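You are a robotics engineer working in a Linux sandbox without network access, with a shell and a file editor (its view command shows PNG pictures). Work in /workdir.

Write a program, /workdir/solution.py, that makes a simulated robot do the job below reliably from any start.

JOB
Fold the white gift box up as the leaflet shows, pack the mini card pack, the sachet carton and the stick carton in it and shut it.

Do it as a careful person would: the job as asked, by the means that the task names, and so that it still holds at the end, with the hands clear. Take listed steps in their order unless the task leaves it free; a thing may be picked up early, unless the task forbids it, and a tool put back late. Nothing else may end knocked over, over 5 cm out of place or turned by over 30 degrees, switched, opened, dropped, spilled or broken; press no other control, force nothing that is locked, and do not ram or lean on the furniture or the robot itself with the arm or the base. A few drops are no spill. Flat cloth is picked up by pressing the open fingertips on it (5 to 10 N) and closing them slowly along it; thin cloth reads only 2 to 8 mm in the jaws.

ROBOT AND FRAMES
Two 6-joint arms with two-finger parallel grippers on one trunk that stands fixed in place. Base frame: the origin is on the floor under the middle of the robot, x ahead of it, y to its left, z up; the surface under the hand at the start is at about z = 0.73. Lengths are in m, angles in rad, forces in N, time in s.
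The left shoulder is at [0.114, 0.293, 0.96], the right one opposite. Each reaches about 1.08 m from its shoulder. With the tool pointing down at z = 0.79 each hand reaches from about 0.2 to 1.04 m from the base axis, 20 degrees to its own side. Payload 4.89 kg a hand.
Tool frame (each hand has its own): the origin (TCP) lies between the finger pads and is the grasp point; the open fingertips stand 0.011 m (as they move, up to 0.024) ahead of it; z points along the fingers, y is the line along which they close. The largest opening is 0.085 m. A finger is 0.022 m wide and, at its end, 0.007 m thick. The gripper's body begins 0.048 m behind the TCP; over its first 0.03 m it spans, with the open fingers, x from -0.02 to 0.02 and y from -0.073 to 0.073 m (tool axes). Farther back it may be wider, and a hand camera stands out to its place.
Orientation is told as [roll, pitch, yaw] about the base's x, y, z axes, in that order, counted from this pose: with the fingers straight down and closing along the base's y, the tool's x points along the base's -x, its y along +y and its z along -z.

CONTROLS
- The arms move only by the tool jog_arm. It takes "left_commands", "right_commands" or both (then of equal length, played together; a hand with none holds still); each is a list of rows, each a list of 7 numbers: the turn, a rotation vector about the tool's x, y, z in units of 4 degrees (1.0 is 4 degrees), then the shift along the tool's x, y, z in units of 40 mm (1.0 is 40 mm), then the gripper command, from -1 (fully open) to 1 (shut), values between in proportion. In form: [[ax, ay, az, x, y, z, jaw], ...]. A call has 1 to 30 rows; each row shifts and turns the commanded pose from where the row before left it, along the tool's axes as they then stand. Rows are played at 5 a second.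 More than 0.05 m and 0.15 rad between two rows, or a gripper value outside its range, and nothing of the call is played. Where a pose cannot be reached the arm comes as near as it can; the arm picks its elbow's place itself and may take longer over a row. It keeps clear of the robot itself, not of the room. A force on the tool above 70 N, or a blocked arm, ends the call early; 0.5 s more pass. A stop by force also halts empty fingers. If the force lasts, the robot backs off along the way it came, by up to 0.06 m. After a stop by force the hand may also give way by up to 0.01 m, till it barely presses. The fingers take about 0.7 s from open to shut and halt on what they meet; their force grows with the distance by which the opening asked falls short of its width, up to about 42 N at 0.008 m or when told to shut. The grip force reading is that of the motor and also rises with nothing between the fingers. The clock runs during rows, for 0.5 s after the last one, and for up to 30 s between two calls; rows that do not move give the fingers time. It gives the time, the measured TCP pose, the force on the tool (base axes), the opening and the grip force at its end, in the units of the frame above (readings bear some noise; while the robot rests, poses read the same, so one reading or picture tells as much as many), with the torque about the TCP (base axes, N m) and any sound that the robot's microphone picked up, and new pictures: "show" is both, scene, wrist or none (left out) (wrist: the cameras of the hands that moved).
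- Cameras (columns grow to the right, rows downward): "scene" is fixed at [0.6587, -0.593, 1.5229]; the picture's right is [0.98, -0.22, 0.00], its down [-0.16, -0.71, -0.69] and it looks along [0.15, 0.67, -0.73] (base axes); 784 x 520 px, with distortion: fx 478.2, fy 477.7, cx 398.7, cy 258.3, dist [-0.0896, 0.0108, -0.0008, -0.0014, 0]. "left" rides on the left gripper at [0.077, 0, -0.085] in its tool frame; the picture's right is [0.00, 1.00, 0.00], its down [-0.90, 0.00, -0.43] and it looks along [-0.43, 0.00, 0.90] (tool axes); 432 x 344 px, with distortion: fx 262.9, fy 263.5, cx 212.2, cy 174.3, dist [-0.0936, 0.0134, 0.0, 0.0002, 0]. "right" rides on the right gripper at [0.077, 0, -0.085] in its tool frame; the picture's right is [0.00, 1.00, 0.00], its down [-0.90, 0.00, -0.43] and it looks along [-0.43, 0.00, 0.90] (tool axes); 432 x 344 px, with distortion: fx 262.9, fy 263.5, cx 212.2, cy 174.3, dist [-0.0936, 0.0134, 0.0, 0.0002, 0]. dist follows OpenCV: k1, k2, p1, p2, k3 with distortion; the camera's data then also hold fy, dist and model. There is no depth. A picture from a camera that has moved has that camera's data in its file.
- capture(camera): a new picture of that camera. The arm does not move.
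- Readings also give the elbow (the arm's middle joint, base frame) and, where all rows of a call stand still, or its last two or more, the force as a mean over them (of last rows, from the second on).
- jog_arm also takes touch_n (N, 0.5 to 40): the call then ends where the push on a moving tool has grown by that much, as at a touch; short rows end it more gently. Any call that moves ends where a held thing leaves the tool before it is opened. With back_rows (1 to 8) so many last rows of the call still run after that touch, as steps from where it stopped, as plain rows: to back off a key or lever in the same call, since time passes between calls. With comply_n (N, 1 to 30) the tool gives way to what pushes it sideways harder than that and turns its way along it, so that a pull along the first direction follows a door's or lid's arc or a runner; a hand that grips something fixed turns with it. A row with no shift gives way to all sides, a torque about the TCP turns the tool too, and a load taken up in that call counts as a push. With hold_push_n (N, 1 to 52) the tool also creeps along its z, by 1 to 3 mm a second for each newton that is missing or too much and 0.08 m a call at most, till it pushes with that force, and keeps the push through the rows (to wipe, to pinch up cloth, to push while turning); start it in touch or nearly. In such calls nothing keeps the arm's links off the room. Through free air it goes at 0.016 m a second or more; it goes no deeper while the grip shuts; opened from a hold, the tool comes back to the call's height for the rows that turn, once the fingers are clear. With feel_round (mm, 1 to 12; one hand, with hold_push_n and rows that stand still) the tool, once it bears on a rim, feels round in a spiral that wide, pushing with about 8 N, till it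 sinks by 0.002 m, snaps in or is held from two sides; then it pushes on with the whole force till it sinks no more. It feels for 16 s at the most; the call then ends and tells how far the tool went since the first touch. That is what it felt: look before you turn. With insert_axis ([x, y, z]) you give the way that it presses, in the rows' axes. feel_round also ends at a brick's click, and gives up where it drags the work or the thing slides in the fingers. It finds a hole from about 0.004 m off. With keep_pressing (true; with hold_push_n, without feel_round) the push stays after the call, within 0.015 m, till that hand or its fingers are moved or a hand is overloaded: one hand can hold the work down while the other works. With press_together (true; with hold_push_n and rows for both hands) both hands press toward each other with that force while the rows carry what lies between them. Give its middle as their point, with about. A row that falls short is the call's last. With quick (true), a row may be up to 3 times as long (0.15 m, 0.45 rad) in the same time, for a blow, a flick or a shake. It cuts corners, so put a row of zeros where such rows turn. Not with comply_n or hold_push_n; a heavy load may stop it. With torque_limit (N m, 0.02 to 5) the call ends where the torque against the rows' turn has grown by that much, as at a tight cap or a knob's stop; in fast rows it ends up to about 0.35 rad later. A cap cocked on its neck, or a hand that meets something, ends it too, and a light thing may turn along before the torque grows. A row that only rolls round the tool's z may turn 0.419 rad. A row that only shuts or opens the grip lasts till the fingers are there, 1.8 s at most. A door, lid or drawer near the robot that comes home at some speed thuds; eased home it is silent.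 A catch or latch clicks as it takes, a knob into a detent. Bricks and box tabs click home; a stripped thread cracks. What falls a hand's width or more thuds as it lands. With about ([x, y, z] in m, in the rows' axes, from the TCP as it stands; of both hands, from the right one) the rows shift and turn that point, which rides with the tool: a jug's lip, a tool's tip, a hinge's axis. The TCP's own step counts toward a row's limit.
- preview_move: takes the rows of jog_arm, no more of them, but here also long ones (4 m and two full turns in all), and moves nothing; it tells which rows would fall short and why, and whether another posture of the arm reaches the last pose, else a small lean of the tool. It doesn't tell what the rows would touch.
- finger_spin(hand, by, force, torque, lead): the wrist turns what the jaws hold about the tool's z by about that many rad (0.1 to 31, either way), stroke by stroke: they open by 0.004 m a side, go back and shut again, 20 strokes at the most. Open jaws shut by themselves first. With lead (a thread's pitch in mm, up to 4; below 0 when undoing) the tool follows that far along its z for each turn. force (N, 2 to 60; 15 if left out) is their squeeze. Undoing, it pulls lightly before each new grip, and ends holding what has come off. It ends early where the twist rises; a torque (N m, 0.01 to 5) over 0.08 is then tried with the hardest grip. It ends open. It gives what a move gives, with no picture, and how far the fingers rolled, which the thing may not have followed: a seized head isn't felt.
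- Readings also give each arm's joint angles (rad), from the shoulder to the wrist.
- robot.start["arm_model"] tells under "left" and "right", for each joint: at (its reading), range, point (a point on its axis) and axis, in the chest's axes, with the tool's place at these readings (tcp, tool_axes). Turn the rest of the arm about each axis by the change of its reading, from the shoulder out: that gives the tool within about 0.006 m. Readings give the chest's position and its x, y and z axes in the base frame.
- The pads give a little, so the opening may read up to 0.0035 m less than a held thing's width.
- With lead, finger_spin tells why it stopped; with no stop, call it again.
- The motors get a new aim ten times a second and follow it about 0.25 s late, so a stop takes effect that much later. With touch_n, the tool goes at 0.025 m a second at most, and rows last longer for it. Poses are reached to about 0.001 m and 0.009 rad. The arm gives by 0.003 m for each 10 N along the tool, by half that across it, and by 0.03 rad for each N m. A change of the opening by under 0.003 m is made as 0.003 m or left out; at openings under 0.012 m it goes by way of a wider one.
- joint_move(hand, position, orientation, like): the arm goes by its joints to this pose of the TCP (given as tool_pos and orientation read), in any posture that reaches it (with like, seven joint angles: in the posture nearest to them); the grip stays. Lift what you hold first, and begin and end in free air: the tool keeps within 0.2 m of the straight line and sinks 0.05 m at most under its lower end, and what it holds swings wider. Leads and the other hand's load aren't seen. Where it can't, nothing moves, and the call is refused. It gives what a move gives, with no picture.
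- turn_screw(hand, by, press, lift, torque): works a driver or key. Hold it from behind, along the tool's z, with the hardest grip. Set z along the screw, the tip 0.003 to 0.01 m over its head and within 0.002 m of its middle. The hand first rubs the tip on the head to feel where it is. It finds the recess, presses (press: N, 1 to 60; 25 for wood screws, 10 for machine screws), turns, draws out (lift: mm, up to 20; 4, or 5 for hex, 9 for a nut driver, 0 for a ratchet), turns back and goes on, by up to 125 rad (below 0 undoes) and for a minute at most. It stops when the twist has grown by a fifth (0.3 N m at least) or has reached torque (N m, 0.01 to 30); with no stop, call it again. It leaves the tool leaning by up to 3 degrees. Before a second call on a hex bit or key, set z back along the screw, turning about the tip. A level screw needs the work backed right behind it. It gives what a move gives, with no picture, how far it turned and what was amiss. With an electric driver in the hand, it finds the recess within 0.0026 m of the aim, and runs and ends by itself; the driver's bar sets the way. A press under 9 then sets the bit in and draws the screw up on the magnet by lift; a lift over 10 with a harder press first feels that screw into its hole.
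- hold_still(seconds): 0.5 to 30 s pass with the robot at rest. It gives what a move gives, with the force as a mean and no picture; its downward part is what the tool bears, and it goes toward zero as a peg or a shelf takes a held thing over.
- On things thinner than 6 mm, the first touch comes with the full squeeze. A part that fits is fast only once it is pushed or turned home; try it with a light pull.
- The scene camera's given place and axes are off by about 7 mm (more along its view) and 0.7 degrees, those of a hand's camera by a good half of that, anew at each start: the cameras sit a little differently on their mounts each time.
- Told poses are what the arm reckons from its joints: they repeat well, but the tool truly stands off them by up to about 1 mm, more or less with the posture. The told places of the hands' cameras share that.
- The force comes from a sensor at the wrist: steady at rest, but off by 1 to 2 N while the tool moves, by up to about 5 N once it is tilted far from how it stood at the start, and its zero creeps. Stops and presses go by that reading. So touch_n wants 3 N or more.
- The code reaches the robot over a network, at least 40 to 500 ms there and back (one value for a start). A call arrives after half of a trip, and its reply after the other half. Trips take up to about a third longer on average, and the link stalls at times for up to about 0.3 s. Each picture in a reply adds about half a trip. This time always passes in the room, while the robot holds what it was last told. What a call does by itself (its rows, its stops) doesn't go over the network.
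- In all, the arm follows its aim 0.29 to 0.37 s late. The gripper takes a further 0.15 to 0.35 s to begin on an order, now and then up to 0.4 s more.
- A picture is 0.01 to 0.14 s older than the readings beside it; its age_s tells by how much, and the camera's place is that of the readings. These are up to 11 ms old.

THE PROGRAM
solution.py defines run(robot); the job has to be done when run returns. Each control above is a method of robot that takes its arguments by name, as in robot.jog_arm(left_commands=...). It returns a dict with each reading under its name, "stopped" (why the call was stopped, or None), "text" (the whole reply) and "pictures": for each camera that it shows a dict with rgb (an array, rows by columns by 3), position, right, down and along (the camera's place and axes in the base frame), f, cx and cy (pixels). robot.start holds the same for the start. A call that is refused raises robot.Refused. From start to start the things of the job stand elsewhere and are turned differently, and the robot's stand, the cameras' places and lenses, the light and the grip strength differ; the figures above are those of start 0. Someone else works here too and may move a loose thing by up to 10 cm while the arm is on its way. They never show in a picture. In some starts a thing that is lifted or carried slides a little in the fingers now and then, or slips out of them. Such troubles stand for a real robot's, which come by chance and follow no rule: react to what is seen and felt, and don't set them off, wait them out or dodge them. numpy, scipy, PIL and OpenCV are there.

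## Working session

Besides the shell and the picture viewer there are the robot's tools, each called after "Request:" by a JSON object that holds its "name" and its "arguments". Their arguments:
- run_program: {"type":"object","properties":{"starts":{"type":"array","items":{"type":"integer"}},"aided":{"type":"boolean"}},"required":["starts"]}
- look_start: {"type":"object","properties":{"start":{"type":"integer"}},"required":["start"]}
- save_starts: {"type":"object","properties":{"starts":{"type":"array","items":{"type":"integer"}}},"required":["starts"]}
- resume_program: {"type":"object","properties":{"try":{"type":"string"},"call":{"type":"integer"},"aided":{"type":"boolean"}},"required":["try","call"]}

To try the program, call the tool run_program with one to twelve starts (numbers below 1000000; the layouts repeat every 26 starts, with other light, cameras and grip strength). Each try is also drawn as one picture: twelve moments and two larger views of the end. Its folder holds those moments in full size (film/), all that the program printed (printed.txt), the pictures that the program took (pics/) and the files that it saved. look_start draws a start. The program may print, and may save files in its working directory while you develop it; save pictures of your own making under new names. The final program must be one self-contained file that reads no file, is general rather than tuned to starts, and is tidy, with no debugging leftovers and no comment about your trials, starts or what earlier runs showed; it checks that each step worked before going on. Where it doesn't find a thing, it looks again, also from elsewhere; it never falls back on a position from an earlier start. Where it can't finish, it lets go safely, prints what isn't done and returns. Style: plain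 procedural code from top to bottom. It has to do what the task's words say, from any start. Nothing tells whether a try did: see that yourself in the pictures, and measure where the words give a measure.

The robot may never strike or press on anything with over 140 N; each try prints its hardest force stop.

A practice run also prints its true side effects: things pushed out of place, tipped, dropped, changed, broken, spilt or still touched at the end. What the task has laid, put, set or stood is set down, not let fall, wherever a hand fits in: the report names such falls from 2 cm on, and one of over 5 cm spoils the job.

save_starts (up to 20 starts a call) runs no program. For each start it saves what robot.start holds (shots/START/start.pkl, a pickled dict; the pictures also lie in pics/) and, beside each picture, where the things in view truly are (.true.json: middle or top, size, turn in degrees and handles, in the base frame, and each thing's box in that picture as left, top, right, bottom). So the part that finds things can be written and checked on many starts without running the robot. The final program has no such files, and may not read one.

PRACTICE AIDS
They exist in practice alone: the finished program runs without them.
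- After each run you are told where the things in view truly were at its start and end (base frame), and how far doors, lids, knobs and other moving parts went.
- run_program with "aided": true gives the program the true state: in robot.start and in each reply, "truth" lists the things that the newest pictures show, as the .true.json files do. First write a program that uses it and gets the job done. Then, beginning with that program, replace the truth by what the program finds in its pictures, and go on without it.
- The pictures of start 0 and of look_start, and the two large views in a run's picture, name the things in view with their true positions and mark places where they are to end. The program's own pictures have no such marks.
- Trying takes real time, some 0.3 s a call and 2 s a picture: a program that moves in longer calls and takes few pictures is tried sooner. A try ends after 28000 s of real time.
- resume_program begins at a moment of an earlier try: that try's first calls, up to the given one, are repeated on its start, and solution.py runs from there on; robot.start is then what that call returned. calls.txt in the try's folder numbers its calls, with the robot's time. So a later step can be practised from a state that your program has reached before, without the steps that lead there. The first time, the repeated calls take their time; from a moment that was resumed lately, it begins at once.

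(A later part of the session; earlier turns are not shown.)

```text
truly, parts that move: white gift box right back ear turns from 90 (shut) to 0 (open) degrees: 0 at the start, -28.4 to 157 on the way, 89.5 at the end; white gift box right lid wing turns from 90 (shut) to 0 (open) degrees: 0 at the start, 0 to 162.1 on the way, 95.5 at the end; white gift box right side turns from 90 (shut) to 0 (open) degrees: 0 at the start, 0 to 147.2 on the way, 89.5 at the end; white gift box back wall turns from 90 (shut) to 0 (open) degrees: -0 at the start, -0.1 to 90.4 on the way, 87.8 at the end; white gift box lid turns from 90 (shut) to 0 (open) degrees: 0 at the start, -0.6 to 92 on the way, 92 at the end; white gift box right front ear turns from 90 (shut) to 0 (open) degrees: -0 at the start, -28.5 to 153.9 on the way, 89.6 at the end; white gift box lid flap turns from 90 (shut) to 0 (open) degrees: 0 at the start, 0 to 135.3 on the way, 87.8 at the end; white gift box left lid wing turns from 90 (shut) to 0 (open) degrees: 0 at the start, 0 to 162.4 on the way, 95.5 at the end
Trouble: the stick carton is not in the fingers
The box is folded, packed and shut.

start 7814: the program ran to its end; ended at 885 s after 325 calls; force stops 0; side effects: none; picture: runs/085_start7814/film.png
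truly, at the start (base frame, m): white gift box middle [0.734, 0.149, 0.731], turned -169.0 degrees; mini card pack middle [0.688, 0.512, 0.742], turned -163.0 degrees; white gift box inside top [0.735, 0.148, 0.733], turned -169.0 degrees; sachet carton middle [0.711, 0.435, 0.742], turned -164.0 degrees; stick carton middle [0.669, 0.576, 0.742], turned -162.0 degrees; white gift box right back ear middle [0.628, 0.018, 0.731], turned to 0.0 degrees (shut 90.0, open 0.0); white gift box right side middle [0.606, 0.124, 0.731], turned to 0.0 degrees (shut 90.0, open 0.0); white gift box right lid wing middle [0.66, -0.089, 0.731], turned to 0.0 degrees (shut 90.0, open 0.0); white gift box right front ear middle [0.585, 0.229, 0.731], turned to -0.0 degrees (shut 90.0, open 0.0); white gift box back wall middle [0.756, 0.041, 0.731], turned to -0.0 degrees (shut 90.0, open 0.0); gift tray middle [0.692, 0.5, 0.736], turned -163.0 degrees; white gift box lid middle [0.777, -0.063, 0.731], turned to 0.0 degrees (shut 90.0, open 0.0); white gift box front wall middle [0.713, 0.258, 0.731], turned to -0.0 degrees (shut 90.0, open 0.0); white gift box wall top middle [0.706, 0.29, 0.731], turned to -0.0 degrees (shut 90.0, open 0.0); white gift box inner wall middle [0.7, 0.321, 0.731], turned to -0.0 degrees (shut 90.0, open 0.0); white gift box lid flap middle [0.797, -0.162, 0.731], turned to 0.0 degrees (shut 90.0, open 0.0)
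truly, at the end (base frame, m): white gift box middle [0.69, -0.03, 0.731], turned -180.0 degrees; mini card pack middle [0.737, -0.026, 0.741], turned -180.0 degrees; white gift box inside top [0.69, -0.032, 0.733], turned -180.0 degrees; sachet carton middle [0.648, -0.026, 0.741], turned -180.0 degrees; stick carton middle [0.691, -0.084, 0.741], turned -179.0 degrees; white gift box lid middle [0.69, -0.037, 0.788], turned to 92.9 degrees (shut 90.0, open 0.0); white gift box wall top middle [0.69, 0.049, 0.789], turned to 91.9 degrees (shut 90.0, open 0.0); white gift box left lid wing middle [0.786, -0.034, 0.766], turned to 93.9 degrees (shut 90.0, open 0.0); white gift box left side middle [0.792, -0.03, 0.761], turned to 89.5 degrees (shut 90.0, open 0.0); white gift box left back ear middle [0.763, -0.108, 0.761], turned to 89.6 degrees (shut 90.0, open 0.0); white gift box lid flap middle [0.69, 0.04, 0.763], turned to 87.0 degrees (shut 90.0, open 0.0); white gift box inner wall middle [0.69, 0.045, 0.761], turned to 87.4 degrees (shut 90.0, open 0.0); white gift box back wall middle [0.69, -0.113, 0.761], turned to 87.9 degrees (shut 90.0, open 0.0); white gift box front wall middle [0.69, 0.052, 0.761], turned to 89.5 degrees (shut 90.0, open 0.0); white gift box right lid wing middle [0.596, -0.034, 0.766], turned to 96.6 degrees (shut 90.0, open 0.0); white gift box right back ear middle [0.618, -0.108, 0.761], turned to 89.5 degrees (shut 90.0, open 0.0)
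truly, parts that move: white gift box right back ear turns from 90 (shut) to 0 (open) degrees: 0 at the start, -37.2 to 156.1 on the way, 89.5 at the end; white gift box right side turns from 90 (shut) to 0 (open) degrees: 0 at the start, 0 to 149.2 on the way, 89.5 at the end; white gift box right lid wing turns from 90 (shut) to 0 (open) degrees: 0 at the start, 0 to 164 on the way, 96.6 at the end; white gift box right front ear turns from 90 (shut) to 0 (open) degrees: -0 at the start, -37.2 to 156.4 on the way, 89.6 at the end; white gift box back wall turns from 90 (shut) to 0 (open) degrees: -0 at the start, -0.2 to 90.4 on the way, 87.9 at the end; white gift box lid turns from 90 (shut) to 0 (open) degrees: 0 at the start, -0.5 to 92.9 on the way, 92.9 at the end; white gift box front wall turns from 90 (shut) to 0 (open) degrees: -0 at the start, -0 to 90.5 on the way, 89.5 at the end; white gift box wall top turns from 90 (shut) to 0 (open) degrees: -0 at the start, -0 to 97.8 on the way, 91.9 at the end
Trouble: the item slipped out of the fingers
Trouble: the item slipped out of the fingers
Trouble: the stick carton is not in the fingers
The box is folded, packed and shut.

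start 7815: the program ran to its end; ended at 895 s after 292 calls; force stops 0; side effects: none; picture: runs/085_start7815/film.png
truly, at the start (base frame, m): white gift box middle [0.769, 0.062, 0.731], turned 168.0 degrees; mini card pack middle [0.879, 0.327, 0.742], turned -105.0 degrees; white gift box inside top [0.768, 0.06, 0.733], turned 168.0 degrees; sachet carton middle [0.956, 0.305, 0.742], turned -106.0 degrees; stick carton middle [0.815, 0.344, 0.742], turned -104.0 degrees; white gift box right lid wing middle [0.607, -0.129, 0.731], turned to 0.0 degrees (shut 90.0, open 0.0); white gift box lid middle [0.725, -0.15, 0.731], turned to 0.0 degrees (shut 90.0, open 0.0); white gift box right back ear middle [0.619, -0.017, 0.731], turned to 0.0 degrees (shut 90.0, open 0.0); white gift box lid flap middle [0.704, -0.249, 0.731], turned to 0.0 degrees (shut 90.0, open 0.0); white gift box back wall middle [0.746, -0.047, 0.731], turned to -0.0 degrees (shut 90.0, open 0.0); white gift box right side middle [0.641, 0.088, 0.731], turned to 0.0 degrees (shut 90.0, open 0.0); white gift box left lid wing middle [0.841, -0.177, 0.731], turned to 0.0 degrees (shut 90.0, open 0.0); white gift box left back ear middle [0.874, -0.07, 0.731], turned to 0.0 degrees (shut 90.0, open 0.0); white gift box right front ear middle [0.663, 0.194, 0.731], turned to -0.0 degrees (shut 90.0, open 0.0); white gift box left side middle [0.897, 0.035, 0.731], turned to 0.0 degrees (shut 90.0, open 0.0); white gift box front wall middle [0.791, 0.17, 0.731], turned to -0.0 degrees (shut 90.0, open 0.0)
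truly, at the end (base frame, m): white gift box middle [0.689, -0.029, 0.731], turned -179.0 degrees; mini card pack middle [0.732, -0.024, 0.741], turned -179.0 degrees; white gift box inside top [0.689, -0.031, 0.733], turned -179.0 degrees; sachet carton middle [0.646, -0.026, 0.741], turned -180.0 degrees; stick carton middle [0.689, -0.083, 0.741], turned -179.0 degrees; white gift box lid middle [0.689, -0.037, 0.79], turned to 91.9 degrees (shut 90.0, open 0.0); white gift box wall top middle [0.688, 0.049, 0.79], turned to 87.7 degrees (shut 90.0, open 0.0); white gift box left lid wing middle [0.784, -0.032, 0.768], turned to 95.2 degrees (shut 90.0, open 0.0); white gift box left side middle [0.791, -0.029, 0.761], turned to 89.5 degrees (shut 90.0, open 0.0); white gift box left back ear middle [0.762, -0.107, 0.761], turned to 89.5 degrees (shut 90.0, open 0.0); white gift box lid flap middle [0.688, 0.041, 0.766], turned to 87.9 degrees (shut 90.0, open 0.0); white gift box back wall middle [0.69, -0.112, 0.761], turned to 87.8 degrees (shut 90.0, open 0.0); white gift box inner wall middle [0.688, 0.045, 0.761], turned to 91.6 degrees (shut 90.0, open 0.0); white gift box front wall middle [0.688, 0.052, 0.761], turned to 89.5 degrees (shut 90.0, open 0.0); white gift box right lid wing middle [0.594, -0.034, 0.768], turned to 95.6 degrees (shut 90.0, open 0.0); white gift box right back ear middle [0.617, -0.109, 0.761], turned to 89.5 degrees (shut 90.0, open 0.0)
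truly, parts that move: white gift box right lid wing turns from 90 (shut) to 0 (open) degrees: 0 at the start, 0 to 162 on the way, 95.6 at the end; white gift box lid turns from 90 (shut) to 0 (open) degrees: 0 at the start, -0.5 to 91.9 on the way, 91.9 at the end; white gift box right back ear turns from 90 (shut) to 0 (open) degrees: 0 at the start, -40.2 to 156 on the way, 89.5 at the end; white gift box lid flap turns from 90 (shut) to 0 (open) degrees: 0 at the start, 0 to 134.8 on the way, 87.9 at the end; white gift box back wall turns from 90 (shut) to 0 (open) degrees: -0 at the start, -0.1 to 90.4 on the way, 87.8 at the end; white gift box right side turns from 90 (shut) to 0 (open) degrees: 0 at the start, 0 to 150 on the way, 89.4 at the end; white gift box left lid wing turns from 90 (shut) to 0 (open) degrees: 0 at the start, 0 to 161.3 on the way, 95.2 at the end; white gift box left back ear turns from 90 (shut) to 0 (open) degrees: 0 at the start, -27.9 to 154.3 on the way, 89.5 at the end
The box is folded, packed and shut.

start 7816: the program ran to its end; ended at 882 s after 294 calls; force stops 0; side effects: none; picture: runs/085_start7816/film.png
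truly, at the start (base frame, m): white gift box middle [0.779, 0.104, 0.731], turned 165.0 degrees; mini card pack middle [0.727, 0.496, 0.742], turned 94.0 degrees; white gift box inside top [0.778, 0.103, 0.733], turned 165.0 degrees; sachet carton middle [0.647, 0.491, 0.742], turned 93.0 degrees; stick carton middle [0.794, 0.5, 0.742], turned 95.0 degrees; white gift box right back ear middle [0.625, 0.034, 0.731], turned to 0.0 degrees (shut 90.0, open 0.0); white gift box right lid wing middle [0.606, -0.077, 0.731], turned to 0.0 degrees (shut 90.0, open 0.0); gift tray middle [0.715, 0.496, 0.736], turned 94.0 degrees; white gift box right side middle [0.652, 0.138, 0.731], turned to 0.0 degrees (shut 90.0, open 0.0); white gift box back wall middle [0.75, -0.003, 0.731], turned to -0.0 degrees (shut 90.0, open 0.0); white gift box lid middle [0.723, -0.104, 0.731], turned to 0.0 degrees (shut 90.0, open 0.0); white gift box right front ear middle [0.68, 0.242, 0.731], turned to -0.0 degrees (shut 90.0, open 0.0); white gift box lid flap middle [0.696, -0.202, 0.731], turned to 0.0 degrees (shut 90.0, open 0.0); white gift box front wall middle [0.807, 0.211, 0.731], turned to -0.0 degrees (shut 90.0, open 0.0); white gift box left lid wing middle [0.837, -0.139, 0.731], turned to 0.0 degrees (shut 90.0, open 0.0); white gift box left back ear middle [0.877, -0.033, 0.731], turned to 0.0 degrees (shut 90.0, open 0.0)
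truly, at the end (base frame, m): white gift box middle [0.69, -0.033, 0.731], turned 180.0 degrees; mini card pack middle [0.738, -0.029, 0.741], turned 0.0 degrees; white gift box inside top [0.69, -0.034, 0.733], turned 180.0 degrees; sachet carton middle [0.65, -0.029, 0.741], turned 0.0 degrees; stick carton middle [0.69, -0.087, 0.741], turned 0.0 degrees; white gift box lid middle [0.69, -0.04, 0.789], turned to 92.6 degrees (shut 90.0, open 0.0); white gift box wall top middle [0.69, 0.046, 0.789], turned to 91.8 degrees (shut 90.0, open 0.0); white gift box left lid wing middle [0.785, -0.036, 0.766], turned to 94.2 degrees (shut 90.0, open 0.0); white gift box left side middle [0.791, -0.033, 0.761], turned to 89.5 degrees (shut 90.0, open 0.0); white gift box lid flap middle [0.69, 0.038, 0.764], turned to 87.2 degrees (shut 90.0, open 0.0); white gift box left back ear middle [0.762, -0.111, 0.761], turned to 89.5 degrees (shut 90.0, open 0.0); white gift box inner wall middle [0.69, 0.042, 0.761], turned to 87.5 degrees (shut 90.0, open 0.0); white gift box front wall middle [0.69, 0.049, 0.761], turned to 89.5 degrees (shut 90.0, open 0.0); white gift box back wall middle [0.69, -0.115, 0.761], turned to 87.9 degrees (shut 90.0, open 0.0); white gift box right lid wing middle [0.595, -0.036, 0.766], turned to 95.6 degrees (shut 90.0, open 0.0); white gift box right back ear middle [0.617, -0.111, 0.761], turned to 89.5 degrees (shut 90.0, open 0.0)
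truly, parts that move: white gift box right back ear turns from 90 (shut) to 0 (open) degrees: 0 at the start, -40.4 to 156.5 on the way, 89.5 at the end; white gift box right lid wing turns from 90 (shut) to 0 (open) degrees: 0 at the start, 0 to 162.2 on the way, 95.6 at the end; white gift box right side turns from 90 (shut) to 0 (open) degrees: 0 at the start, 0 to 150 on the way, 89.6 at the end; white gift box back wall turns from 90 (shut) to 0 (open) degrees: -0 at the start, -0.1 to 90.4 on the way, 87.9 at the end; white gift box lid turns from 90 (shut) to 0 (open) degrees: 0 at the start, -0.5 to 92.9 on the way, 92.6 at the end; white gift box right front ear turns from 90 (shut) to 0 (open) degrees: -0 at the start, -40.4 to 154.3 on the way, 89.6 at the end; white gift box lid flap turns from 90 (shut) to 0 (open) degrees: 0 at the start, 0 to 134.6 on the way, 87.2 at the end; white gift box front wall turns from 90 (shut) to 0 (open) degrees: -0 at the start, -0 to 90.5 on the way, 89.5 at the end
The box is folded, packed and shut.

start 7817: the program ran to its end; ended at 901 s after 310 calls; force stops 0; side effects: none; picture: runs/085_start7817/film.png
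truly, at the start (base frame, m): white gift box middle [0.796, 0.04, 0.731], turned -173.0 degrees; mini card pack middle [0.813, 0.372, 0.742], turned 15.0 degrees; white gift box inside top [0.797, 0.038, 0.733], turned -173.0 degrees; sachet carton middle [0.792, 0.449, 0.742], turned 14.0 degrees; stick carton middle [0.831, 0.307, 0.742], turned 16.0 degrees; white gift box right back ear middle [0.679, -0.082, 0.731], turned to 0.0 degrees (shut 90.0, open 0.0); white gift box right lid wing middle [0.703, -0.192, 0.731], turned to 0.0 degrees (shut 90.0, open 0.0); white gift box right side middle [0.667, 0.025, 0.731], turned to 0.0 degrees (shut 90.0, open 0.0); gift tray middle [0.81, 0.383, 0.736], turned 15.0 degrees; white gift box right front ear middle [0.654, 0.132, 0.731], turned to -0.0 degrees (shut 90.0, open 0.0); white gift box back wall middle [0.809, -0.07, 0.731], turned to -0.0 degrees (shut 90.0, open 0.0); white gift box inner wall middle [0.776, 0.214, 0.731], turned to -0.0 degrees (shut 90.0, open 0.0); white gift box lid middle [0.822, -0.175, 0.731], turned to 0.0 degrees (shut 90.0, open 0.0); white gift box wall top middle [0.78, 0.182, 0.731], turned to -0.0 degrees (shut 90.0, open 0.0); white gift box front wall middle [0.783, 0.15, 0.731], turned to -0.0 degrees (shut 90.0, open 0.0); white gift box lid flap middle [0.833, -0.275, 0.731], turned to 0.0 degrees (shut 90.0, open 0.0)
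truly, at the end (base frame, m): white gift box middle [0.69, -0.031, 0.731], turned -180.0 degrees; mini card pack middle [0.735, -0.026, 0.741], turned -1.0 degrees; white gift box inside top [0.69, -0.032, 0.733], turned -180.0 degrees; sachet carton middle [0.648, -0.027, 0.741], turned 0.0 degrees; stick carton middle [0.689, -0.085, 0.741], turned 0.0 degrees; white gift box lid middle [0.69, -0.038, 0.79], turned to 91.6 degrees (shut 90.0, open 0.0); white gift box wall top middle [0.689, 0.048, 0.79], turned to 90.0 degrees (shut 90.0, open 0.0); white gift box left lid wing middle [0.785, -0.034, 0.768], turned to 94.0 degrees (shut 90.0, open 0.0); white gift box left side middle [0.792, -0.03, 0.761], turned to 89.4 degrees (shut 90.0, open 0.0); white gift box lid flap middle [0.69, 0.039, 0.767], turned to 88.2 degrees (shut 90.0, open 0.0); white gift box left back ear middle [0.763, -0.109, 0.761], turned to 89.5 degrees (shut 90.0, open 0.0); white gift box inner wall middle [0.69, 0.044, 0.761], turned to 89.3 degrees (shut 90.0, open 0.0); white gift box back wall middle [0.69, -0.113, 0.761], turned to 87.8 degrees (shut 90.0, open 0.0); white gift box front wall middle [0.689, 0.051, 0.761], turned to 89.5 degrees (shut 90.0, open 0.0); white gift box right lid wing middle [0.595, -0.035, 0.768], turned to 95.9 degrees (shut 90.0, open 0.0); white gift box right front ear middle [0.617, 0.047, 0.761], turned to 89.6 degrees (shut 90.0, open 0.0)
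truly, parts that move: white gift box right back ear turns from 90 (shut) to 0 (open) degrees: 0 at the start, -29.5 to 157.2 on the way, 89.5 at the end; white gift box right lid wing turns from 90 (shut) to 0 (open) degrees: 0 at the start, 0 to 162.5 on the way, 95.9 at the end; white gift box right side turns from 90 (shut) to 0 (open) degrees: 0 at the start, 0 to 147.4 on the way, 89.5 at the end; white gift box right front ear turns from 90 (shut) to 0 (open) degrees: -0 at the start, -29.6 to 156.3 on the way, 89.6 at the end; white gift box back wall turns from 90 (shut) to 0 (open) degrees: -0 at the start, -0.1 to 90.4 on the way, 87.8 at the end; white gift box inner wall turns from 90 (shut) to 0 (open) degrees: -0 at the start, -0 to 109.1 on the way, 89.3 at the end; white gift box lid turns from 90 (shut) to 0 (open) degrees: 0 at the start, -0.5 to 91.9 on the way, 91.6 at the end; white gift box wall top turns from 90 (shut) to 0 (open) degrees: -0 at the start, -0 to 96.9 on the way, 90 at the end
Trouble: the item slipped out of the fingers
The box is folded, packed and shut.

start 7818: the program ran to its end; ended at 935 s after 310 calls; force stops 0; side effects: none; picture: runs/085_start7818/film.png
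truly, at the start (base frame, m): white gift box middle [0.812, 0.048, 0.731], turned 159.0 degrees; mini card pack middle [0.806, 0.445, 0.742], turned 151.0 degrees; white gift box inside top [0.811, 0.046, 0.733], turned 159.0 degrees; sachet carton middle [0.768, 0.376, 0.742], turned 150.0 degrees; stick carton middle [0.839, 0.504, 0.742], turned 152.0 degrees; white gift box right lid wing middle [0.62, -0.113, 0.731], turned to 0.0 degrees (shut 90.0, open 0.0); white gift box lid middle [0.733, -0.154, 0.731], turned to 0.0 degrees (shut 90.0, open 0.0); white gift box right back ear middle [0.651, -0.005, 0.731], turned to 0.0 degrees (shut 90.0, open 0.0); white gift box back wall middle [0.771, -0.056, 0.731], turned to -0.0 degrees (shut 90.0, open 0.0); white gift box lid flap middle [0.696, -0.248, 0.731], turned to -0.0 degrees (shut 90.0, open 0.0); white gift box right side middle [0.69, 0.095, 0.731], turned to 0.0 degrees (shut 90.0, open 0.0); white gift box left lid wing middle [0.843, -0.201, 0.731], turned to 0.0 degrees (shut 90.0, open 0.0); white gift box left back ear middle [0.894, -0.1, 0.731], turned to 0.0 degrees (shut 90.0, open 0.0); white gift box left side middle [0.934, 0.0, 0.731], turned to 0.0 degrees (shut 90.0, open 0.0); white gift box right front ear middle [0.73, 0.195, 0.731], turned to -0.0 degrees (shut 90.0, open 0.0); white gift box front wall middle [0.852, 0.151, 0.731], turned to -0.0 degrees (shut 90.0, open 0.0)
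truly, at the end (base frame, m): white gift box middle [0.739, -0.031, 0.731], turned 180.0 degrees; mini card pack middle [0.785, -0.03, 0.741], turned 180.0 degrees; white gift box inside top [0.739, -0.032, 0.733], turned 180.0 degrees; sachet carton middle [0.696, -0.028, 0.741], turned -180.0 degrees; stick carton middle [0.737, -0.088, 0.741], turned 180.0 degrees; white gift box lid middle [0.739, -0.038, 0.79], turned to 91.7 degrees (shut 90.0, open 0.0); white gift box wall top middle [0.739, 0.048, 0.79], turned to 89.3 degrees (shut 90.0, open 0.0); white gift box left lid wing middle [0.834, -0.035, 0.768], turned to 94.0 degrees (shut 90.0, open 0.0); white gift box back wall middle [0.738, -0.113, 0.761], turned to 87.8 degrees (shut 90.0, open 0.0); white gift box lid flap middle [0.739, 0.04, 0.766], turned to 88.1 degrees (shut 90.0, open 0.0); white gift box left back ear middle [0.811, -0.11, 0.761], turned to 89.5 degrees (shut 90.0, open 0.0); white gift box left side middle [0.841, -0.031, 0.761], turned to 89.4 degrees (shut 90.0, open 0.0); white gift box inner wall middle [0.739, 0.044, 0.761], turned to 90.0 degrees (shut 90.0, open 0.0); white gift box right lid wing middle [0.644, -0.034, 0.768], turned to 96.1 degrees (shut 90.0, open 0.0); white gift box front wall middle [0.739, 0.051, 0.761], turned to 89.5 degrees (shut 90.0, open 0.0); white gift box right back ear middle [0.666, -0.109, 0.761], turned to 89.5 degrees (shut 90.0, open 0.0)
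truly, parts that move: white gift box right lid wing turns from 90 (shut) to 0 (open) degrees: 0 at the start, 0 to 162.6 on the way, 96.1 at the end; white gift box lid turns from 90 (shut) to 0 (open) degrees: 0 at the start, -0.5 to 91.7 on the way, 91.7 at the end; white gift box right back ear turns from 90 (shut) to 0 (open) degrees: 0 at the start, -40.9 to 155.3 on the way, 89.5 at the end; white gift box back wall turns from 90 (shut) to 0 (open) degrees: -0 at the start, -0.1 to 90.4 on the way, 87.8 at the end; white gift box lid flap turns from 90 (shut) to 0 (open) degrees: -0 at the start, -0 to 133.9 on the way, 88.1 at the end; white gift box right side turns from 90 (shut) to 0 (open) degrees: 0 at the start, 0 to 150.1 on the way, 89.3 at the end; white gift box left lid wing turns from 90 (shut) to 0 (open) degrees: 0 at the start, 0 to 159.3 on the way, 94 at the end; white gift box left back ear turns from 90 (shut) to 0 (open) degrees: 0 at the start, -27.9 to 153.3 on the way, 89.5 at the end
Trouble: the item slipped out of the fingers
The box is folded, packed and shut.

start 7820: the program ran to its end; ended at 819 s after 299 calls; force stops 0; side effects: none; picture: runs/085_start7820/film.png
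truly, at the start (base frame, m): white gift box middle [0.515, -0.587, 0.731], turned 153.0 degrees; mini card pack middle [0.755, -0.301, 0.742], turned 55.0 degrees; white gift box inside top [0.514, -0.588, 0.733], turned 153.0 degrees; sachet carton middle [0.689, -0.255, 0.742], turned 54.0 degrees; stick carton middle [0.81, -0.339, 0.742], turned 56.0 degrees; white gift box right side middle [0.399, -0.527, 0.731], turned to 0.0 degrees (shut 90.0, open 0.0); white gift box right back ear middle [0.35, -0.622, 0.731], turned to 0.0 degrees (shut 90.0, open 0.0); white gift box back wall middle [0.464, -0.685, 0.731], turned to -0.0 degrees (shut 90.0, open 0.0); white gift box right front ear middle [0.449, -0.431, 0.731], turned to -0.0 degrees (shut 90.0, open 0.0); white gift box right lid wing middle [0.308, -0.727, 0.731], turned to 0.0 degrees (shut 90.0, open 0.0); white gift box front wall middle [0.566, -0.488, 0.731], turned to -0.0 degrees (shut 90.0, open 0.0); white gift box lid middle [0.415, -0.779, 0.731], turned to 0.0 degrees (shut 90.0, open 0.0); white gift box wall top middle [0.581, -0.46, 0.731], turned to -0.0 degrees (shut 90.0, open 0.0); white gift box left side middle [0.631, -0.647, 0.731], turned to 0.0 degrees (shut 90.0, open 0.0); white gift box left back ear middle [0.581, -0.742, 0.731], turned to 0.0 degrees (shut 90.0, open 0.0); white gift box inner wall middle [0.596, -0.431, 0.731], turned to -0.0 degrees (shut 90.0, open 0.0)
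truly, at the end (base frame, m): white gift box middle [0.575, -0.4, 0.731], turned 134.0 degrees; mini card pack middle [0.608, -0.43, 0.741], turned -46.0 degrees; white gift box inside top [0.574, -0.401, 0.733], turned 134.0 degrees; sachet carton middle [0.547, -0.367, 0.741], turned -46.0 degrees; stick carton middle [0.534, -0.439, 0.741], turned -47.0 degrees; white gift box lid flap middle [0.526, -0.446, 0.933], turned to 64.1 degrees (shut 90.0, open 0.0); white gift box left lid wing middle [0.581, -0.525, 0.851], turned to 95.3 degrees (shut 90.0, open 0.0); white gift box lid middle [0.499, -0.472, 0.852], turned to 50.1 degrees (shut 90.0, open 0.0); white gift box right lid wing middle [0.45, -0.388, 0.851], turned to 95.4 degrees (shut 90.0, open 0.0); white gift box wall top middle [0.632, -0.346, 0.789], turned to 93.7 degrees (shut 90.0, open 0.0); white gift box left side middle [0.645, -0.473, 0.761], turned to 89.7 degrees (shut 90.0, open 0.0); white gift box left back ear middle [0.568, -0.507, 0.761], turned to 88.4 degrees (shut 90.0, open 0.0); white gift box inner wall middle [0.629, -0.348, 0.761], turned to 85.6 degrees (shut 90.0, open 0.0); white gift box back wall middle [0.503, -0.469, 0.754], turned to 50.3 degrees (shut 90.0, open 0.0); white gift box front wall middle [0.634, -0.343, 0.761], turned to 89.5 degrees (shut 90.0, open 0.0); white gift box right back ear middle [0.468, -0.402, 0.761], turned to 88.8 degrees (shut 90.0, open 0.0)
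truly, parts that move: white gift box right side turns from 90 (shut) to 0 (open) degrees: 0 at the start, 0 to 149.3 on the way, 89.7 at the end; white gift box right back ear turns from 90 (shut) to 0 (open) degrees: 0 at the start, -37.4 to 158.7 on the way, 88.8 at the end; white gift box back wall turns from 90 (shut) to 0 (open) degrees: -0 at the start, -0.2 to 90.5 on the way, 50.3 at the end; white gift box right front ear turns from 90 (shut) to 0 (open) degrees: -0 at the start, -37.5 to 155.7 on the way, 89.6 at the end; white gift box right lid wing turns from 90 (shut) to 0 (open) degrees: 0 at the start, 0 to 162.1 on the way, 95.4 at the end; white gift box front wall turns from 90 (shut) to 0 (open) degrees: -0 at the start, -0 to 90.5 on the way, 89.5 at the end; white gift box lid turns from 90 (shut) to 0 (open) degrees: 0 at the start, -0.4 to 84.2 on the way, 50.1 at the end; white gift box wall top turns from 90 (shut) to 0 (open) degrees: -0 at the start, -0 to 97.7 on the way, 93.7 at the end
Stopped: the lid does not stay shut
Not done: shutting the lid

start 7822: the program ran to its end; ended at 887 s after 345 calls; force stops 0; side effects: none; picture: runs/085_start7822/film.png
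truly, at the start (base frame, m): white gift box middle [0.756, -0.331, 0.731], turned 134.0 degrees; mini card pack middle [0.932, -0.037, 0.742], turned -39.0 degrees; white gift box inside top [0.755, -0.332, 0.733], turned 134.0 degrees; sachet carton middle [0.983, 0.025, 0.742], turned -40.0 degrees; stick carton middle [0.89, -0.088, 0.742], turned -38.0 degrees; white gift box right back ear middle [0.588, -0.312, 0.731], turned to 0.0 degrees (shut 90.0, open 0.0); white gift box right lid wing middle [0.515, -0.398, 0.731], turned to 0.0 degrees (shut 90.0, open 0.0); white gift box back wall middle [0.677, -0.408, 0.731], turned to -0.0 degrees (shut 90.0, open 0.0); white gift box lid middle [0.601, -0.481, 0.731], turned to 0.0 degrees (shut 90.0, open 0.0); white gift box right side middle [0.666, -0.237, 0.731], turned to 0.0 degrees (shut 90.0, open 0.0); white gift box lid flap middle [0.528, -0.551, 0.731], turned to 0.0 degrees (shut 90.0, open 0.0); white gift box left lid wing middle [0.681, -0.569, 0.731], turned to 0.0 degrees (shut 90.0, open 0.0); white gift box left back ear middle [0.77, -0.5, 0.731], turned to 0.0 degrees (shut 90.0, open 0.0); white gift box right front ear middle [0.743, -0.162, 0.731], turned to -0.0 degrees (shut 90.0, open 0.0); white gift box left side middle [0.847, -0.425, 0.731], turned to 0.0 degrees (shut 90.0, open 0.0); white gift box front wall middle [0.836, -0.254, 0.731], turned to -0.0 degrees (shut 90.0, open 0.0)
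truly, at the end (base frame, m): white gift box middle [0.656, -0.319, 0.731], turned 135.0 degrees; mini card pack middle [0.693, -0.348, 0.741], turned -45.0 degrees; white gift box inside top [0.654, -0.32, 0.733], turned 135.0 degrees; sachet carton middle [0.629, -0.287, 0.741], turned -45.0 degrees; stick carton middle [0.619, -0.358, 0.741], turned -45.0 degrees; white gift box lid middle [0.651, -0.324, 0.79], turned to 92.0 degrees (shut 90.0, open 0.0); white gift box wall top middle [0.711, -0.263, 0.79], turned to 87.6 degrees (shut 90.0, open 0.0); white gift box left lid wing middle [0.72, -0.388, 0.767], turned to 95.6 degrees (shut 90.0, open 0.0); white gift box left side middle [0.728, -0.39, 0.761], turned to 89.5 degrees (shut 90.0, open 0.0); white gift box lid flap middle [0.705, -0.269, 0.765], turned to 87.8 degrees (shut 90.0, open 0.0); white gift box left front ear middle [0.762, -0.314, 0.761], turned to 89.6 degrees (shut 90.0, open 0.0); white gift box inner wall middle [0.708, -0.266, 0.761], turned to 91.7 degrees (shut 90.0, open 0.0); white gift box back wall middle [0.597, -0.377, 0.761], turned to 87.8 degrees (shut 90.0, open 0.0); white gift box front wall middle [0.713, -0.261, 0.761], turned to 89.5 degrees (shut 90.0, open 0.0); white gift box right lid wing middle [0.586, -0.254, 0.767], turned to 94.9 degrees (shut 90.0, open 0.0); white gift box right front ear middle [0.659, -0.212, 0.761], turned to 89.6 degrees (shut 90.0, open 0.0)
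truly, parts that move: white gift box right back ear turns from 90 (shut) to 0 (open) degrees: 0 at the start, -34.2 to 158.4 on the way, 89.5 at the end; white gift box right lid wing turns from 90 (shut) to 0 (open) degrees: 0 at the start, 0 to 161.1 on the way, 94.9 at the end; white gift box back wall turns from 90 (shut) to 0 (open) degrees: -0 at the start, -0.3 to 90.4 on the way, 87.8 at the end; white gift box lid turns from 90 (shut) to 0 (open) degrees: 0 at the start, -0.5 to 92 on the way, 92 at the end; white gift box right side turns from 90 (shut) to 0 (open) degrees: 0 at the start, 0 to 148.5 on the way, 89.3 at the end; white gift box lid flap turns from 90 (shut) to 0 (open) degrees: 0 at the start, 0 to 134.8 on the way, 87.8 at the end; white gift box left lid wing turns from 90 (shut) to 0 (open) degrees: 0 at the start, 0 to 162.3 on the way, 95.6 at the end; white gift box left back ear turns from 90 (shut) to 0 (open) degrees: 0 at the start, -30 to 151.6 on the way, 89.5 at the end
The box is folded, packed and shut.

start 7823: the program ran to its end; ended at 791 s after 290 calls; force stops 0; side effects: none; picture: runs/085_start7823/film.png
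truly, at the start (base frame, m): white gift box middle [0.801, -0.004, 0.731], turned 156.0 degrees; mini card pack middle [0.818, 0.39, 0.742], turned 169.0 degrees; white gift box inside top [0.8, -0.005, 0.733], turned 156.0 degrees; sachet carton middle [0.802, 0.311, 0.742], turned 168.0 degrees; stick carton middle [0.831, 0.455, 0.742], turned 170.0 degrees; white gift box right back ear middle [0.638, -0.048, 0.731], turned to 0.0 degrees (shut 90.0, open 0.0); white gift box right lid wing middle [0.602, -0.155, 0.731], turned to 0.0 degrees (shut 90.0, open 0.0); white gift box right side middle [0.682, 0.05, 0.731], turned to 0.0 degrees (shut 90.0, open 0.0); white gift box back wall middle [0.755, -0.105, 0.731], turned to -0.0 degrees (shut 90.0, open 0.0); white gift box lid middle [0.712, -0.201, 0.731], turned to 0.0 degrees (shut 90.0, open 0.0); gift tray middle [0.816, 0.378, 0.736], turned 169.0 degrees; white gift box lid flap middle [0.67, -0.293, 0.731], turned to 0.0 degrees (shut 90.0, open 0.0); white gift box right front ear middle [0.727, 0.148, 0.731], turned to -0.0 degrees (shut 90.0, open 0.0)
truly, at the end (base frame, m): white gift box middle [0.688, -0.028, 0.731], turned -180.0 degrees; mini card pack middle [0.731, -0.026, 0.741], turned 179.0 degrees; white gift box inside top [0.688, -0.03, 0.733], turned -180.0 degrees; sachet carton middle [0.643, -0.026, 0.741], turned 180.0 degrees; stick carton middle [0.682, -0.085, 0.741], turned 180.0 degrees; white gift box lid middle [0.688, -0.035, 0.789], turned to 92.3 degrees (shut 90.0, open 0.0); white gift box wall top middle [0.687, 0.05, 0.79], turned to 89.7 degrees (shut 90.0, open 0.0); white gift box left lid wing middle [0.783, -0.031, 0.767], turned to 94.3 degrees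 (shut 90.0, open 0.0); white gift box left side middle [0.789, -0.028, 0.761], turned to 89.4 degrees (shut 90.0, open 0.0); white gift box lid flap middle [0.687, 0.042, 0.765], turned to 87.5 degrees (shut 90.0, open 0.0); white gift box left back ear middle [0.76, -0.106, 0.761], turned to 89.5 degrees (shut 90.0, open 0.0); white gift box inner wall middle [0.687, 0.047, 0.761], turned to 89.6 degrees (shut 90.0, open 0.0); white gift box back wall middle [0.688, -0.111, 0.761], turned to 87.8 degrees (shut 90.0, open 0.0); white gift box front wall middle [0.687, 0.054, 0.761], turned to 89.5 degrees (shut 90.0, open 0.0); white gift box right lid wing middle [0.592, -0.032, 0.767], turned to 94.5 degrees (shut 90.0, open 0.0); white gift box right back ear middle [0.615, -0.107, 0.761], turned to 89.5 degrees (shut 90.0, open 0.0)
truly, parts that move: white gift box right back ear turns from 90 (shut) to 0 (open) degrees: 0 at the start, -35.4 to 155.4 on the way, 89.5 at the end; white gift box right lid wing turns from 90 (shut) to 0 (open) degrees: 0 at the start, 0 to 160.6 on the way, 94.5 at the end; white gift box right side turns from 90 (shut) to 0 (open) degrees: 0 at the start, 0 to 148.8 on the way, 89.4 at the end; white gift box back wall turns from 90 (shut) to 0 (open) degrees: -0 at the start, -0.1 to 90.4 on the way, 87.8 at the end; white gift box lid turns from 90 (shut) to 0 (open) degrees: 0 at the start, -0.5 to 92.3 on the way, 92.3 at the end; white gift box lid flap turns from 90 (shut) to 0 (open) degrees: 0 at the start, 0 to 134.3 on the way, 87.5 at the end; white gift box right front ear turns from 90 (shut) to 0 (open) degrees: -0 at the start, -35.5 to 156.7 on the way, 89.6 at the end; white gift box left lid wing turns from 90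 (shut) to 0 (open) degrees: 0 at the start, 0 to 160.3 on the way, 94.3 at the end
The box is folded, packed and shut.

start 7825: the program ran to its end; ended at 787 s after 287 calls; force stops 0; side effects: none; picture: runs/085_start7825/film.png
truly, at the start (base frame, m): white gift box middle [0.771, -0.003, 0.731], turned -176.0 degrees; mini card pack middle [0.832, 0.352, 0.742], turned 89.0 degrees; white gift box inside top [0.771, -0.005, 0.733], turned -176.0 degrees; sachet carton middle [0.752, 0.354, 0.742], turned 88.0 degrees; stick carton middle [0.899, 0.35, 0.742], turned 90.0 degrees; white gift box right back ear middle [0.647, -0.119, 0.731], turned to 0.0 degrees (shut 90.0, open 0.0); white gift box right lid wing middle [0.665, -0.23, 0.731], turned to 0.0 degrees (shut 90.0, open 0.0); white gift box right side middle [0.64, -0.012, 0.731], turned to 0.0 degrees (shut 90.0, open 0.0); white gift box back wall middle [0.778, -0.114, 0.731], turned to -0.0 degrees (shut 90.0, open 0.0); white gift box lid middle [0.784, -0.219, 0.731], turned to 0.0 degrees (shut 90.0, open 0.0); white gift box right front ear middle [0.634, 0.096, 0.731], turned to -0.0 degrees (shut 90.0, open 0.0); white gift box lid flap middle [0.791, -0.32, 0.731], turned to 0.0 degrees (shut 90.0, open 0.0); gift tray middle [0.82, 0.352, 0.736], turned 89.0 degrees; white gift box inner wall middle [0.76, 0.171, 0.731], turned to -0.0 degrees (shut 90.0, open 0.0); white gift box front wall middle [0.764, 0.107, 0.731], turned to -0.0 degrees (shut 90.0, open 0.0)
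truly, at the end (base frame, m): white gift box middle [0.69, -0.029, 0.731], turned -180.0 degrees; mini card pack middle [0.735, -0.023, 0.741], turned -180.0 degrees; white gift box inside top [0.69, -0.031, 0.733], turned -180.0 degrees; sachet carton middle [0.647, -0.025, 0.741], turned -180.0 degrees; stick carton middle [0.69, -0.083, 0.741], turned -180.0 degrees; white gift box lid middle [0.69, -0.036, 0.789], turned to 92.3 degrees (shut 90.0, open 0.0); white gift box wall top middle [0.69, 0.049, 0.79], turned to 89.6 degrees (shut 90.0, open 0.0); white gift box left lid wing middle [0.785, -0.033, 0.767], turned to 95.1 degrees (shut 90.0, open 0.0); white gift box left side middle [0.792, -0.029, 0.761], turned to 89.4 degrees (shut 90.0, open 0.0); white gift box lid flap middle [0.69, 0.041, 0.764], turned to 87.5 degrees (shut 90.0, open 0.0); white gift box left back ear middle [0.763, -0.107, 0.761], turned to 89.5 degrees (shut 90.0, open 0.0); white gift box inner wall middle [0.69, 0.045, 0.761], turned to 89.7 degrees (shut 90.0, open 0.0); white gift box back wall middle [0.69, -0.112, 0.761], turned to 87.9 degrees (shut 90.0, open 0.0); white gift box front wall middle [0.69, 0.052, 0.761], turned to 89.5 degrees (shut 90.0, open 0.0); white gift box right lid wing middle [0.595, -0.034, 0.767], turned to 95.3 degrees (shut 90.0, open 0.0); white gift box right back ear middle [0.618, -0.108, 0.761], turned to 89.5 degrees (shut 90.0, open 0.0)
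truly, parts that move: white gift box right back ear turns from 90 (shut) to 0 (open) degrees: 0 at the start, -47.6 to 158.5 on the way, 89.5 at the end; white gift box right lid wing turns from 90 (shut) to 0 (open) degrees: 0 at the start, 0 to 161.9 on the way, 95.3 at the end; white gift box right side turns from 90 (shut) to 0 (open) degrees: 0 at the start, 0 to 151.9 on the way, 89.7 at the end; white gift box back wall turns from 90 (shut) to 0 (open) degrees: -0 at the start, -0.4 to 90.4 on the way, 87.9 at the end; white gift box lid turns from 90 (shut) to 0 (open) degrees: 0 at the start, -0.5 to 92.4 on the way, 92.3 at the end; white gift box right front ear turns from 90 (shut) to 0 (open) degrees: -0 at the start, -47.7 to 154.5 on the way, 89.6 at the end; white gift box lid flap turns from 90 (shut) to 0 (open) degrees: 0 at the start, 0 to 135.4 on the way, 87.5 at the end; white gift box inner wall turns from 90 (shut) to 0 (open) degrees: -0 at the start, -0 to 108.9 on the way, 89.7 at the end
The box is folded, packed and shut.
```

```bash
cd /workdir && ls && ls runs | tail -30 && wc -l solution.py dev/p_*.py && cmp solution.py bak/final4/solution.py && echo same
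```

```text
bak
dev
pics
runs
shots
solution.py
start0
081_start5219
081_start5220
081_start5222
081_start5224
082_start54
083_start57
084_start7800
084_start7801
084_start7802
084_start7803
084_start7804
084_start7805
084_start7806
084_start7807
084_start7808
084_start7809
084_start7810
084_start7821
085_start7811
085_start7812
085_start7813
085_start7814
085_start7815
085_start7816
085_start7817
085_start7818
085_start7820
085_start7822
085_start7823
085_start7825
  1433 solution.py
   307 dev/p_fold.py
   136 dev/p_lid.py
   311 dev/p_move.py
   177 dev/p_pack.py
    41 dev/p_run.py
   484 dev/p_see.py
  2889 total
same
```

```bash
cd /workdir && ls runs/085_start7820 runs/085_start7820/pics | head -120; cat runs/085_start7820/printed.txt | tail -30
```

```text
runs/085_start7820:
calls.txt
film
film.png
pics
printed.txt
solution.py

runs/085_start7820/pics:
000_left.json
000_left.png
000_right.json
000_right.png
000_scene.json
000_scene.png
003_right.json
003_right.png
005_right.json
005_right.png
008_right.json
008_right.png
009_scene.json
009_scene.png
017_right.json
017_right.png
024_right.json
024_right.png
051_right.json
051_right.png
060_right.json
060_right.png
077_right.json
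077_right.png
085_right.json
085_right.png
117_right.json
117_right.png
124_right.json
124_right.png
143_right.json
143_right.png
169_right.json
169_right.png
175_right.json
175_right.png
196_right.json
196_right.png
217_right.json
217_right.png
233_right.json
233_right.png
247_right.json
247_right.png
253_right.json
253_right.png
254_scene.json
254_scene.png
255_scene.json
255_scene.png
256_scene.json
256_scene.png
259_right.json
259_right.png
261_right.json
261_right.png
263_right.json
263_right.png
271_right.json
271_right.png
274_right.json
274_right.png
276_right.json
276_right.png
278_right.json
278_right.png
280_right.json
280_right.png
282_right.json
282_right.png
290_right.json
290_right.png
292_right.json
292_right.png
295_right.json
295_right.png
297_right.json
297_right.png
299_right.json
299_right.png
301_right.json
301_right.png
309_right.json
309_right.png
311_right.json
311_right.png
313_right.json
313_right.png
316_right.json
316_right.png
347_right.json
347_right.png
Stopped: the lid does not stay shut
Not done: shutting the lid
```

```bash
cd /workdir && cat dev/p_lid.py
```

```text
# ---------------------------------------------------------------- the lid

def fold_flap(attempt):
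    """The flap is left springy: its rubbing on the front wall is what keeps the lid shut."""
    travel("right", [rise("right"), at((-15, 350, 130), attitude(0))])
    pin("left", 25, 178, leaning_left(36, -50))
    fold_from_table("flap", np.array([-10, FLAP_Y, HALF]), Y, FLAP, attitude(0, -90, 2), 136 + 5 * attempt)


def fold_far_wing(attempt):
    travel("right", [rise("right"), at((-160, 240, 130), attitude(90))])
    pin("left", 25, 178, leaning_left(36, -50))
    fold_from_table("far wing", np.array([-WING_X, 228, HALF]), -X, WING, attitude(90, 0, 2), 163 + 5 * attempt)


def fold_near_wing(attempt):
    pin("right", -40, 205, attitude(90, 150, 8))
    fold_from_below(np.array([WING_X, 222, HALF]), WING, attitude(-62, -62, 46), 167 + 5 * attempt)


def raise_lid(attempt):
    """Tilt the back wall up from below, so that a finger can later get behind the lid."""
    slide_box(5)
    pin("right", -20, 20, attitude(175, 180, 6), 28)
    axes = attitude(-38, -38, 58)
    hinge = np.array([90, WALL_Y, HALF])
    points = []
    for angle in np.radians(np.arange(0, 65, 4)):
        radial, ahead = np.cos(angle) * Y + np.sin(angle) * Z, np.cos(angle) * Z - np.sin(angle) * Y
        points.append(hinge + 112 * radial - 17 * ahead)
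    lift_from_below(points, axes)


def fold_lid_panels():
    place_box(EDGE_INSET, 112, state["inward"] + 180)
    carry_out(fold_flap, {"flap": (62, 94)}, y=170)
    carry_out(fold_far_wing, {"far wing": (88, 104)}, y=130)
    carry_out(fold_near_wing, {"near wing": (88, 104)}, y=130)


def lift_lid():
    carry_out(raise_lid, {"back wall": (15, 33)}, y=130)
    place_box(122, 85, state["inward"] + 180)
    state["station"] = None


def lid_frame(angle):
    """Directions along the lid and out of its top, with the lid tipped over from upright."""
    cos, sin = np.cos(np.radians(angle)), np.sin(np.radians(angle))
    return cos * Z - sin * Y, cos * Y + sin * Z


def fork(angle, radius=60.0, pitch=None):
    """Open right hand with one finger on the lid and, unless a pitch is given, the other behind the back wall."""
    radial, normal = lid_frame(angle)
    front = np.array([45, WALL_Y, WALL + HALF]) + radius * radial + HALF * normal
    if pitch is None:
        pitch = np.degrees(np.arccos((WALL_Y + HALF - front[1]) / FORK))
    rear = turn(X, -pitch) @ Y
    return at(front + rear * FORK / 2 + normal * max(0.0, 6.5 * rear @ normal), attitude(0, 90, pitch), FORK)


def on_flap(angle, slope, reach, axes):
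    """Left fingertip on the flap, which hangs `slope` degrees inward of plumb, `reach` from its crease."""
    hang, outside = turn(X, slope) @ -Z, turn(X, slope) @ -Y
    crease = np.array([45, WALL_Y, WALL + HALF]) + (FLAP_Y - LID_Y) * lid_frame(angle)[0]
    corner = -11 * axes[:, 0] + 6.5 * np.sign(axes[1, 1]) * axes[:, 1]
    return at(crease + reach * hang + HALF * outside - corner, axes)


def reach_behind_lid():
    """Hold the front wall down and put a finger behind the lid's end; gives the path that stands the lid up."""
    axes = attitude(0, 90, 25)
    path = flap_path(np.array([45, WALL_Y, HALF]), Y, FLAP_Y + HALF - WALL_Y, axes, np.arange(18.0, 90.0, 4.0), 22.0)
    points = [fingertips(waypoint) + turn(X, -25) @ Y * FORK / 2 for waypoint in path]
    for _ in range(3):
        locate(y=20)
        try:
            go_over("right", points[0] + 28 * Y, axes, FORK, height=230)
            pin("left", 70, -74, attitude(-40, -40, 45), 18, WALL + 2 * HALF)
            return [at(point, axes, FORK) for point in points]
        except Unfinished as trouble:
            print("Trouble:", trouble)
            clear_hands()
    raise Unfinished("the box could not be held to shut it")


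def tip_lid_over():
    push("right", reach_behind_lid(), 25, rest=1)
    note("lift", "right")
    push("right", [fork(angle, 128, 25) for angle in np.arange(0, 51, 5)], 25, rest=1)
    note("over", "right")
    push("right", [fork(50, 60, 37)], 25, step=10)
    push("right", [fork(50)], 25, step=3, rest=1)
    note("fork", "right")


def tuck_flap():
    """While the right hand brings the lid down, the left one keeps the flap inside the front wall."""
    axes = attitude(-40, -40, 45)
    move("left", [shifted("left", 12 * Z), shifted("left", (10, -45, 20)), on_flap(62, -68, 36, axes)], step=20, rest=1)
    settle("left")
    push("right", [fork(angle) for angle in (54, 58, 63)], 25, rest=1)
    note("fork", "right")
    push("left", [on_flap(62, slope, 36, axes) for slope in np.arange(-55, -7, 6)], 25, rest=1)
    note("flap", "left")
    for angle, slope, reach in ((66, -5, 35), (69, -3, 33), (72, -2, 28), (75, -4, 21), (78, -12, 15)):
        push("right", [fork(angle + 2)], 20, rest=1)
        push("left", [on_flap(angle, slope, reach, axes)], 20, rest=1)
        note("tuck", "left")
    move("left", [shifted("left", (0, -25, 3)), shifted("left", (40, -45, 40))], step=10, rest=1)
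    note("off", "left")
    move("right", [fork(angle) for angle in (86, 90, 93.5)], step=2, rest=1, touch_n=35)
    note("down", "right")
    wait(5)


def is_shut():
    """Whether the lid lies level on the box and hides what is in it."""
    view = look("right", -45, 0, 0, 250, 15)
    model = best_fit(view, [], [{"back wall": 89.0, "lid": 92.0}])
    note("fit", None, (view, ("back wall", "lid"), model))
    items = [find_item(view, name, to_world((*SLOTS[name], 0)), 130) for name in SIZES]
    showing = any(item and item[2] < 4 for item in items)
    return not showing and model["back wall"] + model["lid"] > 175 and share_seen(view, model) > 0.7


def shut_box():
    tip_lid_over()
    tuck_flap()
    move("right", [shifted("right", (0, 8, 15))], step=4, rest=1)
    travel("right", [rise("right", 220)])
    note("free", "right")
    clear_hands()
    if not is_shut():
        raise Unfinished("the lid does not stay shut")
```

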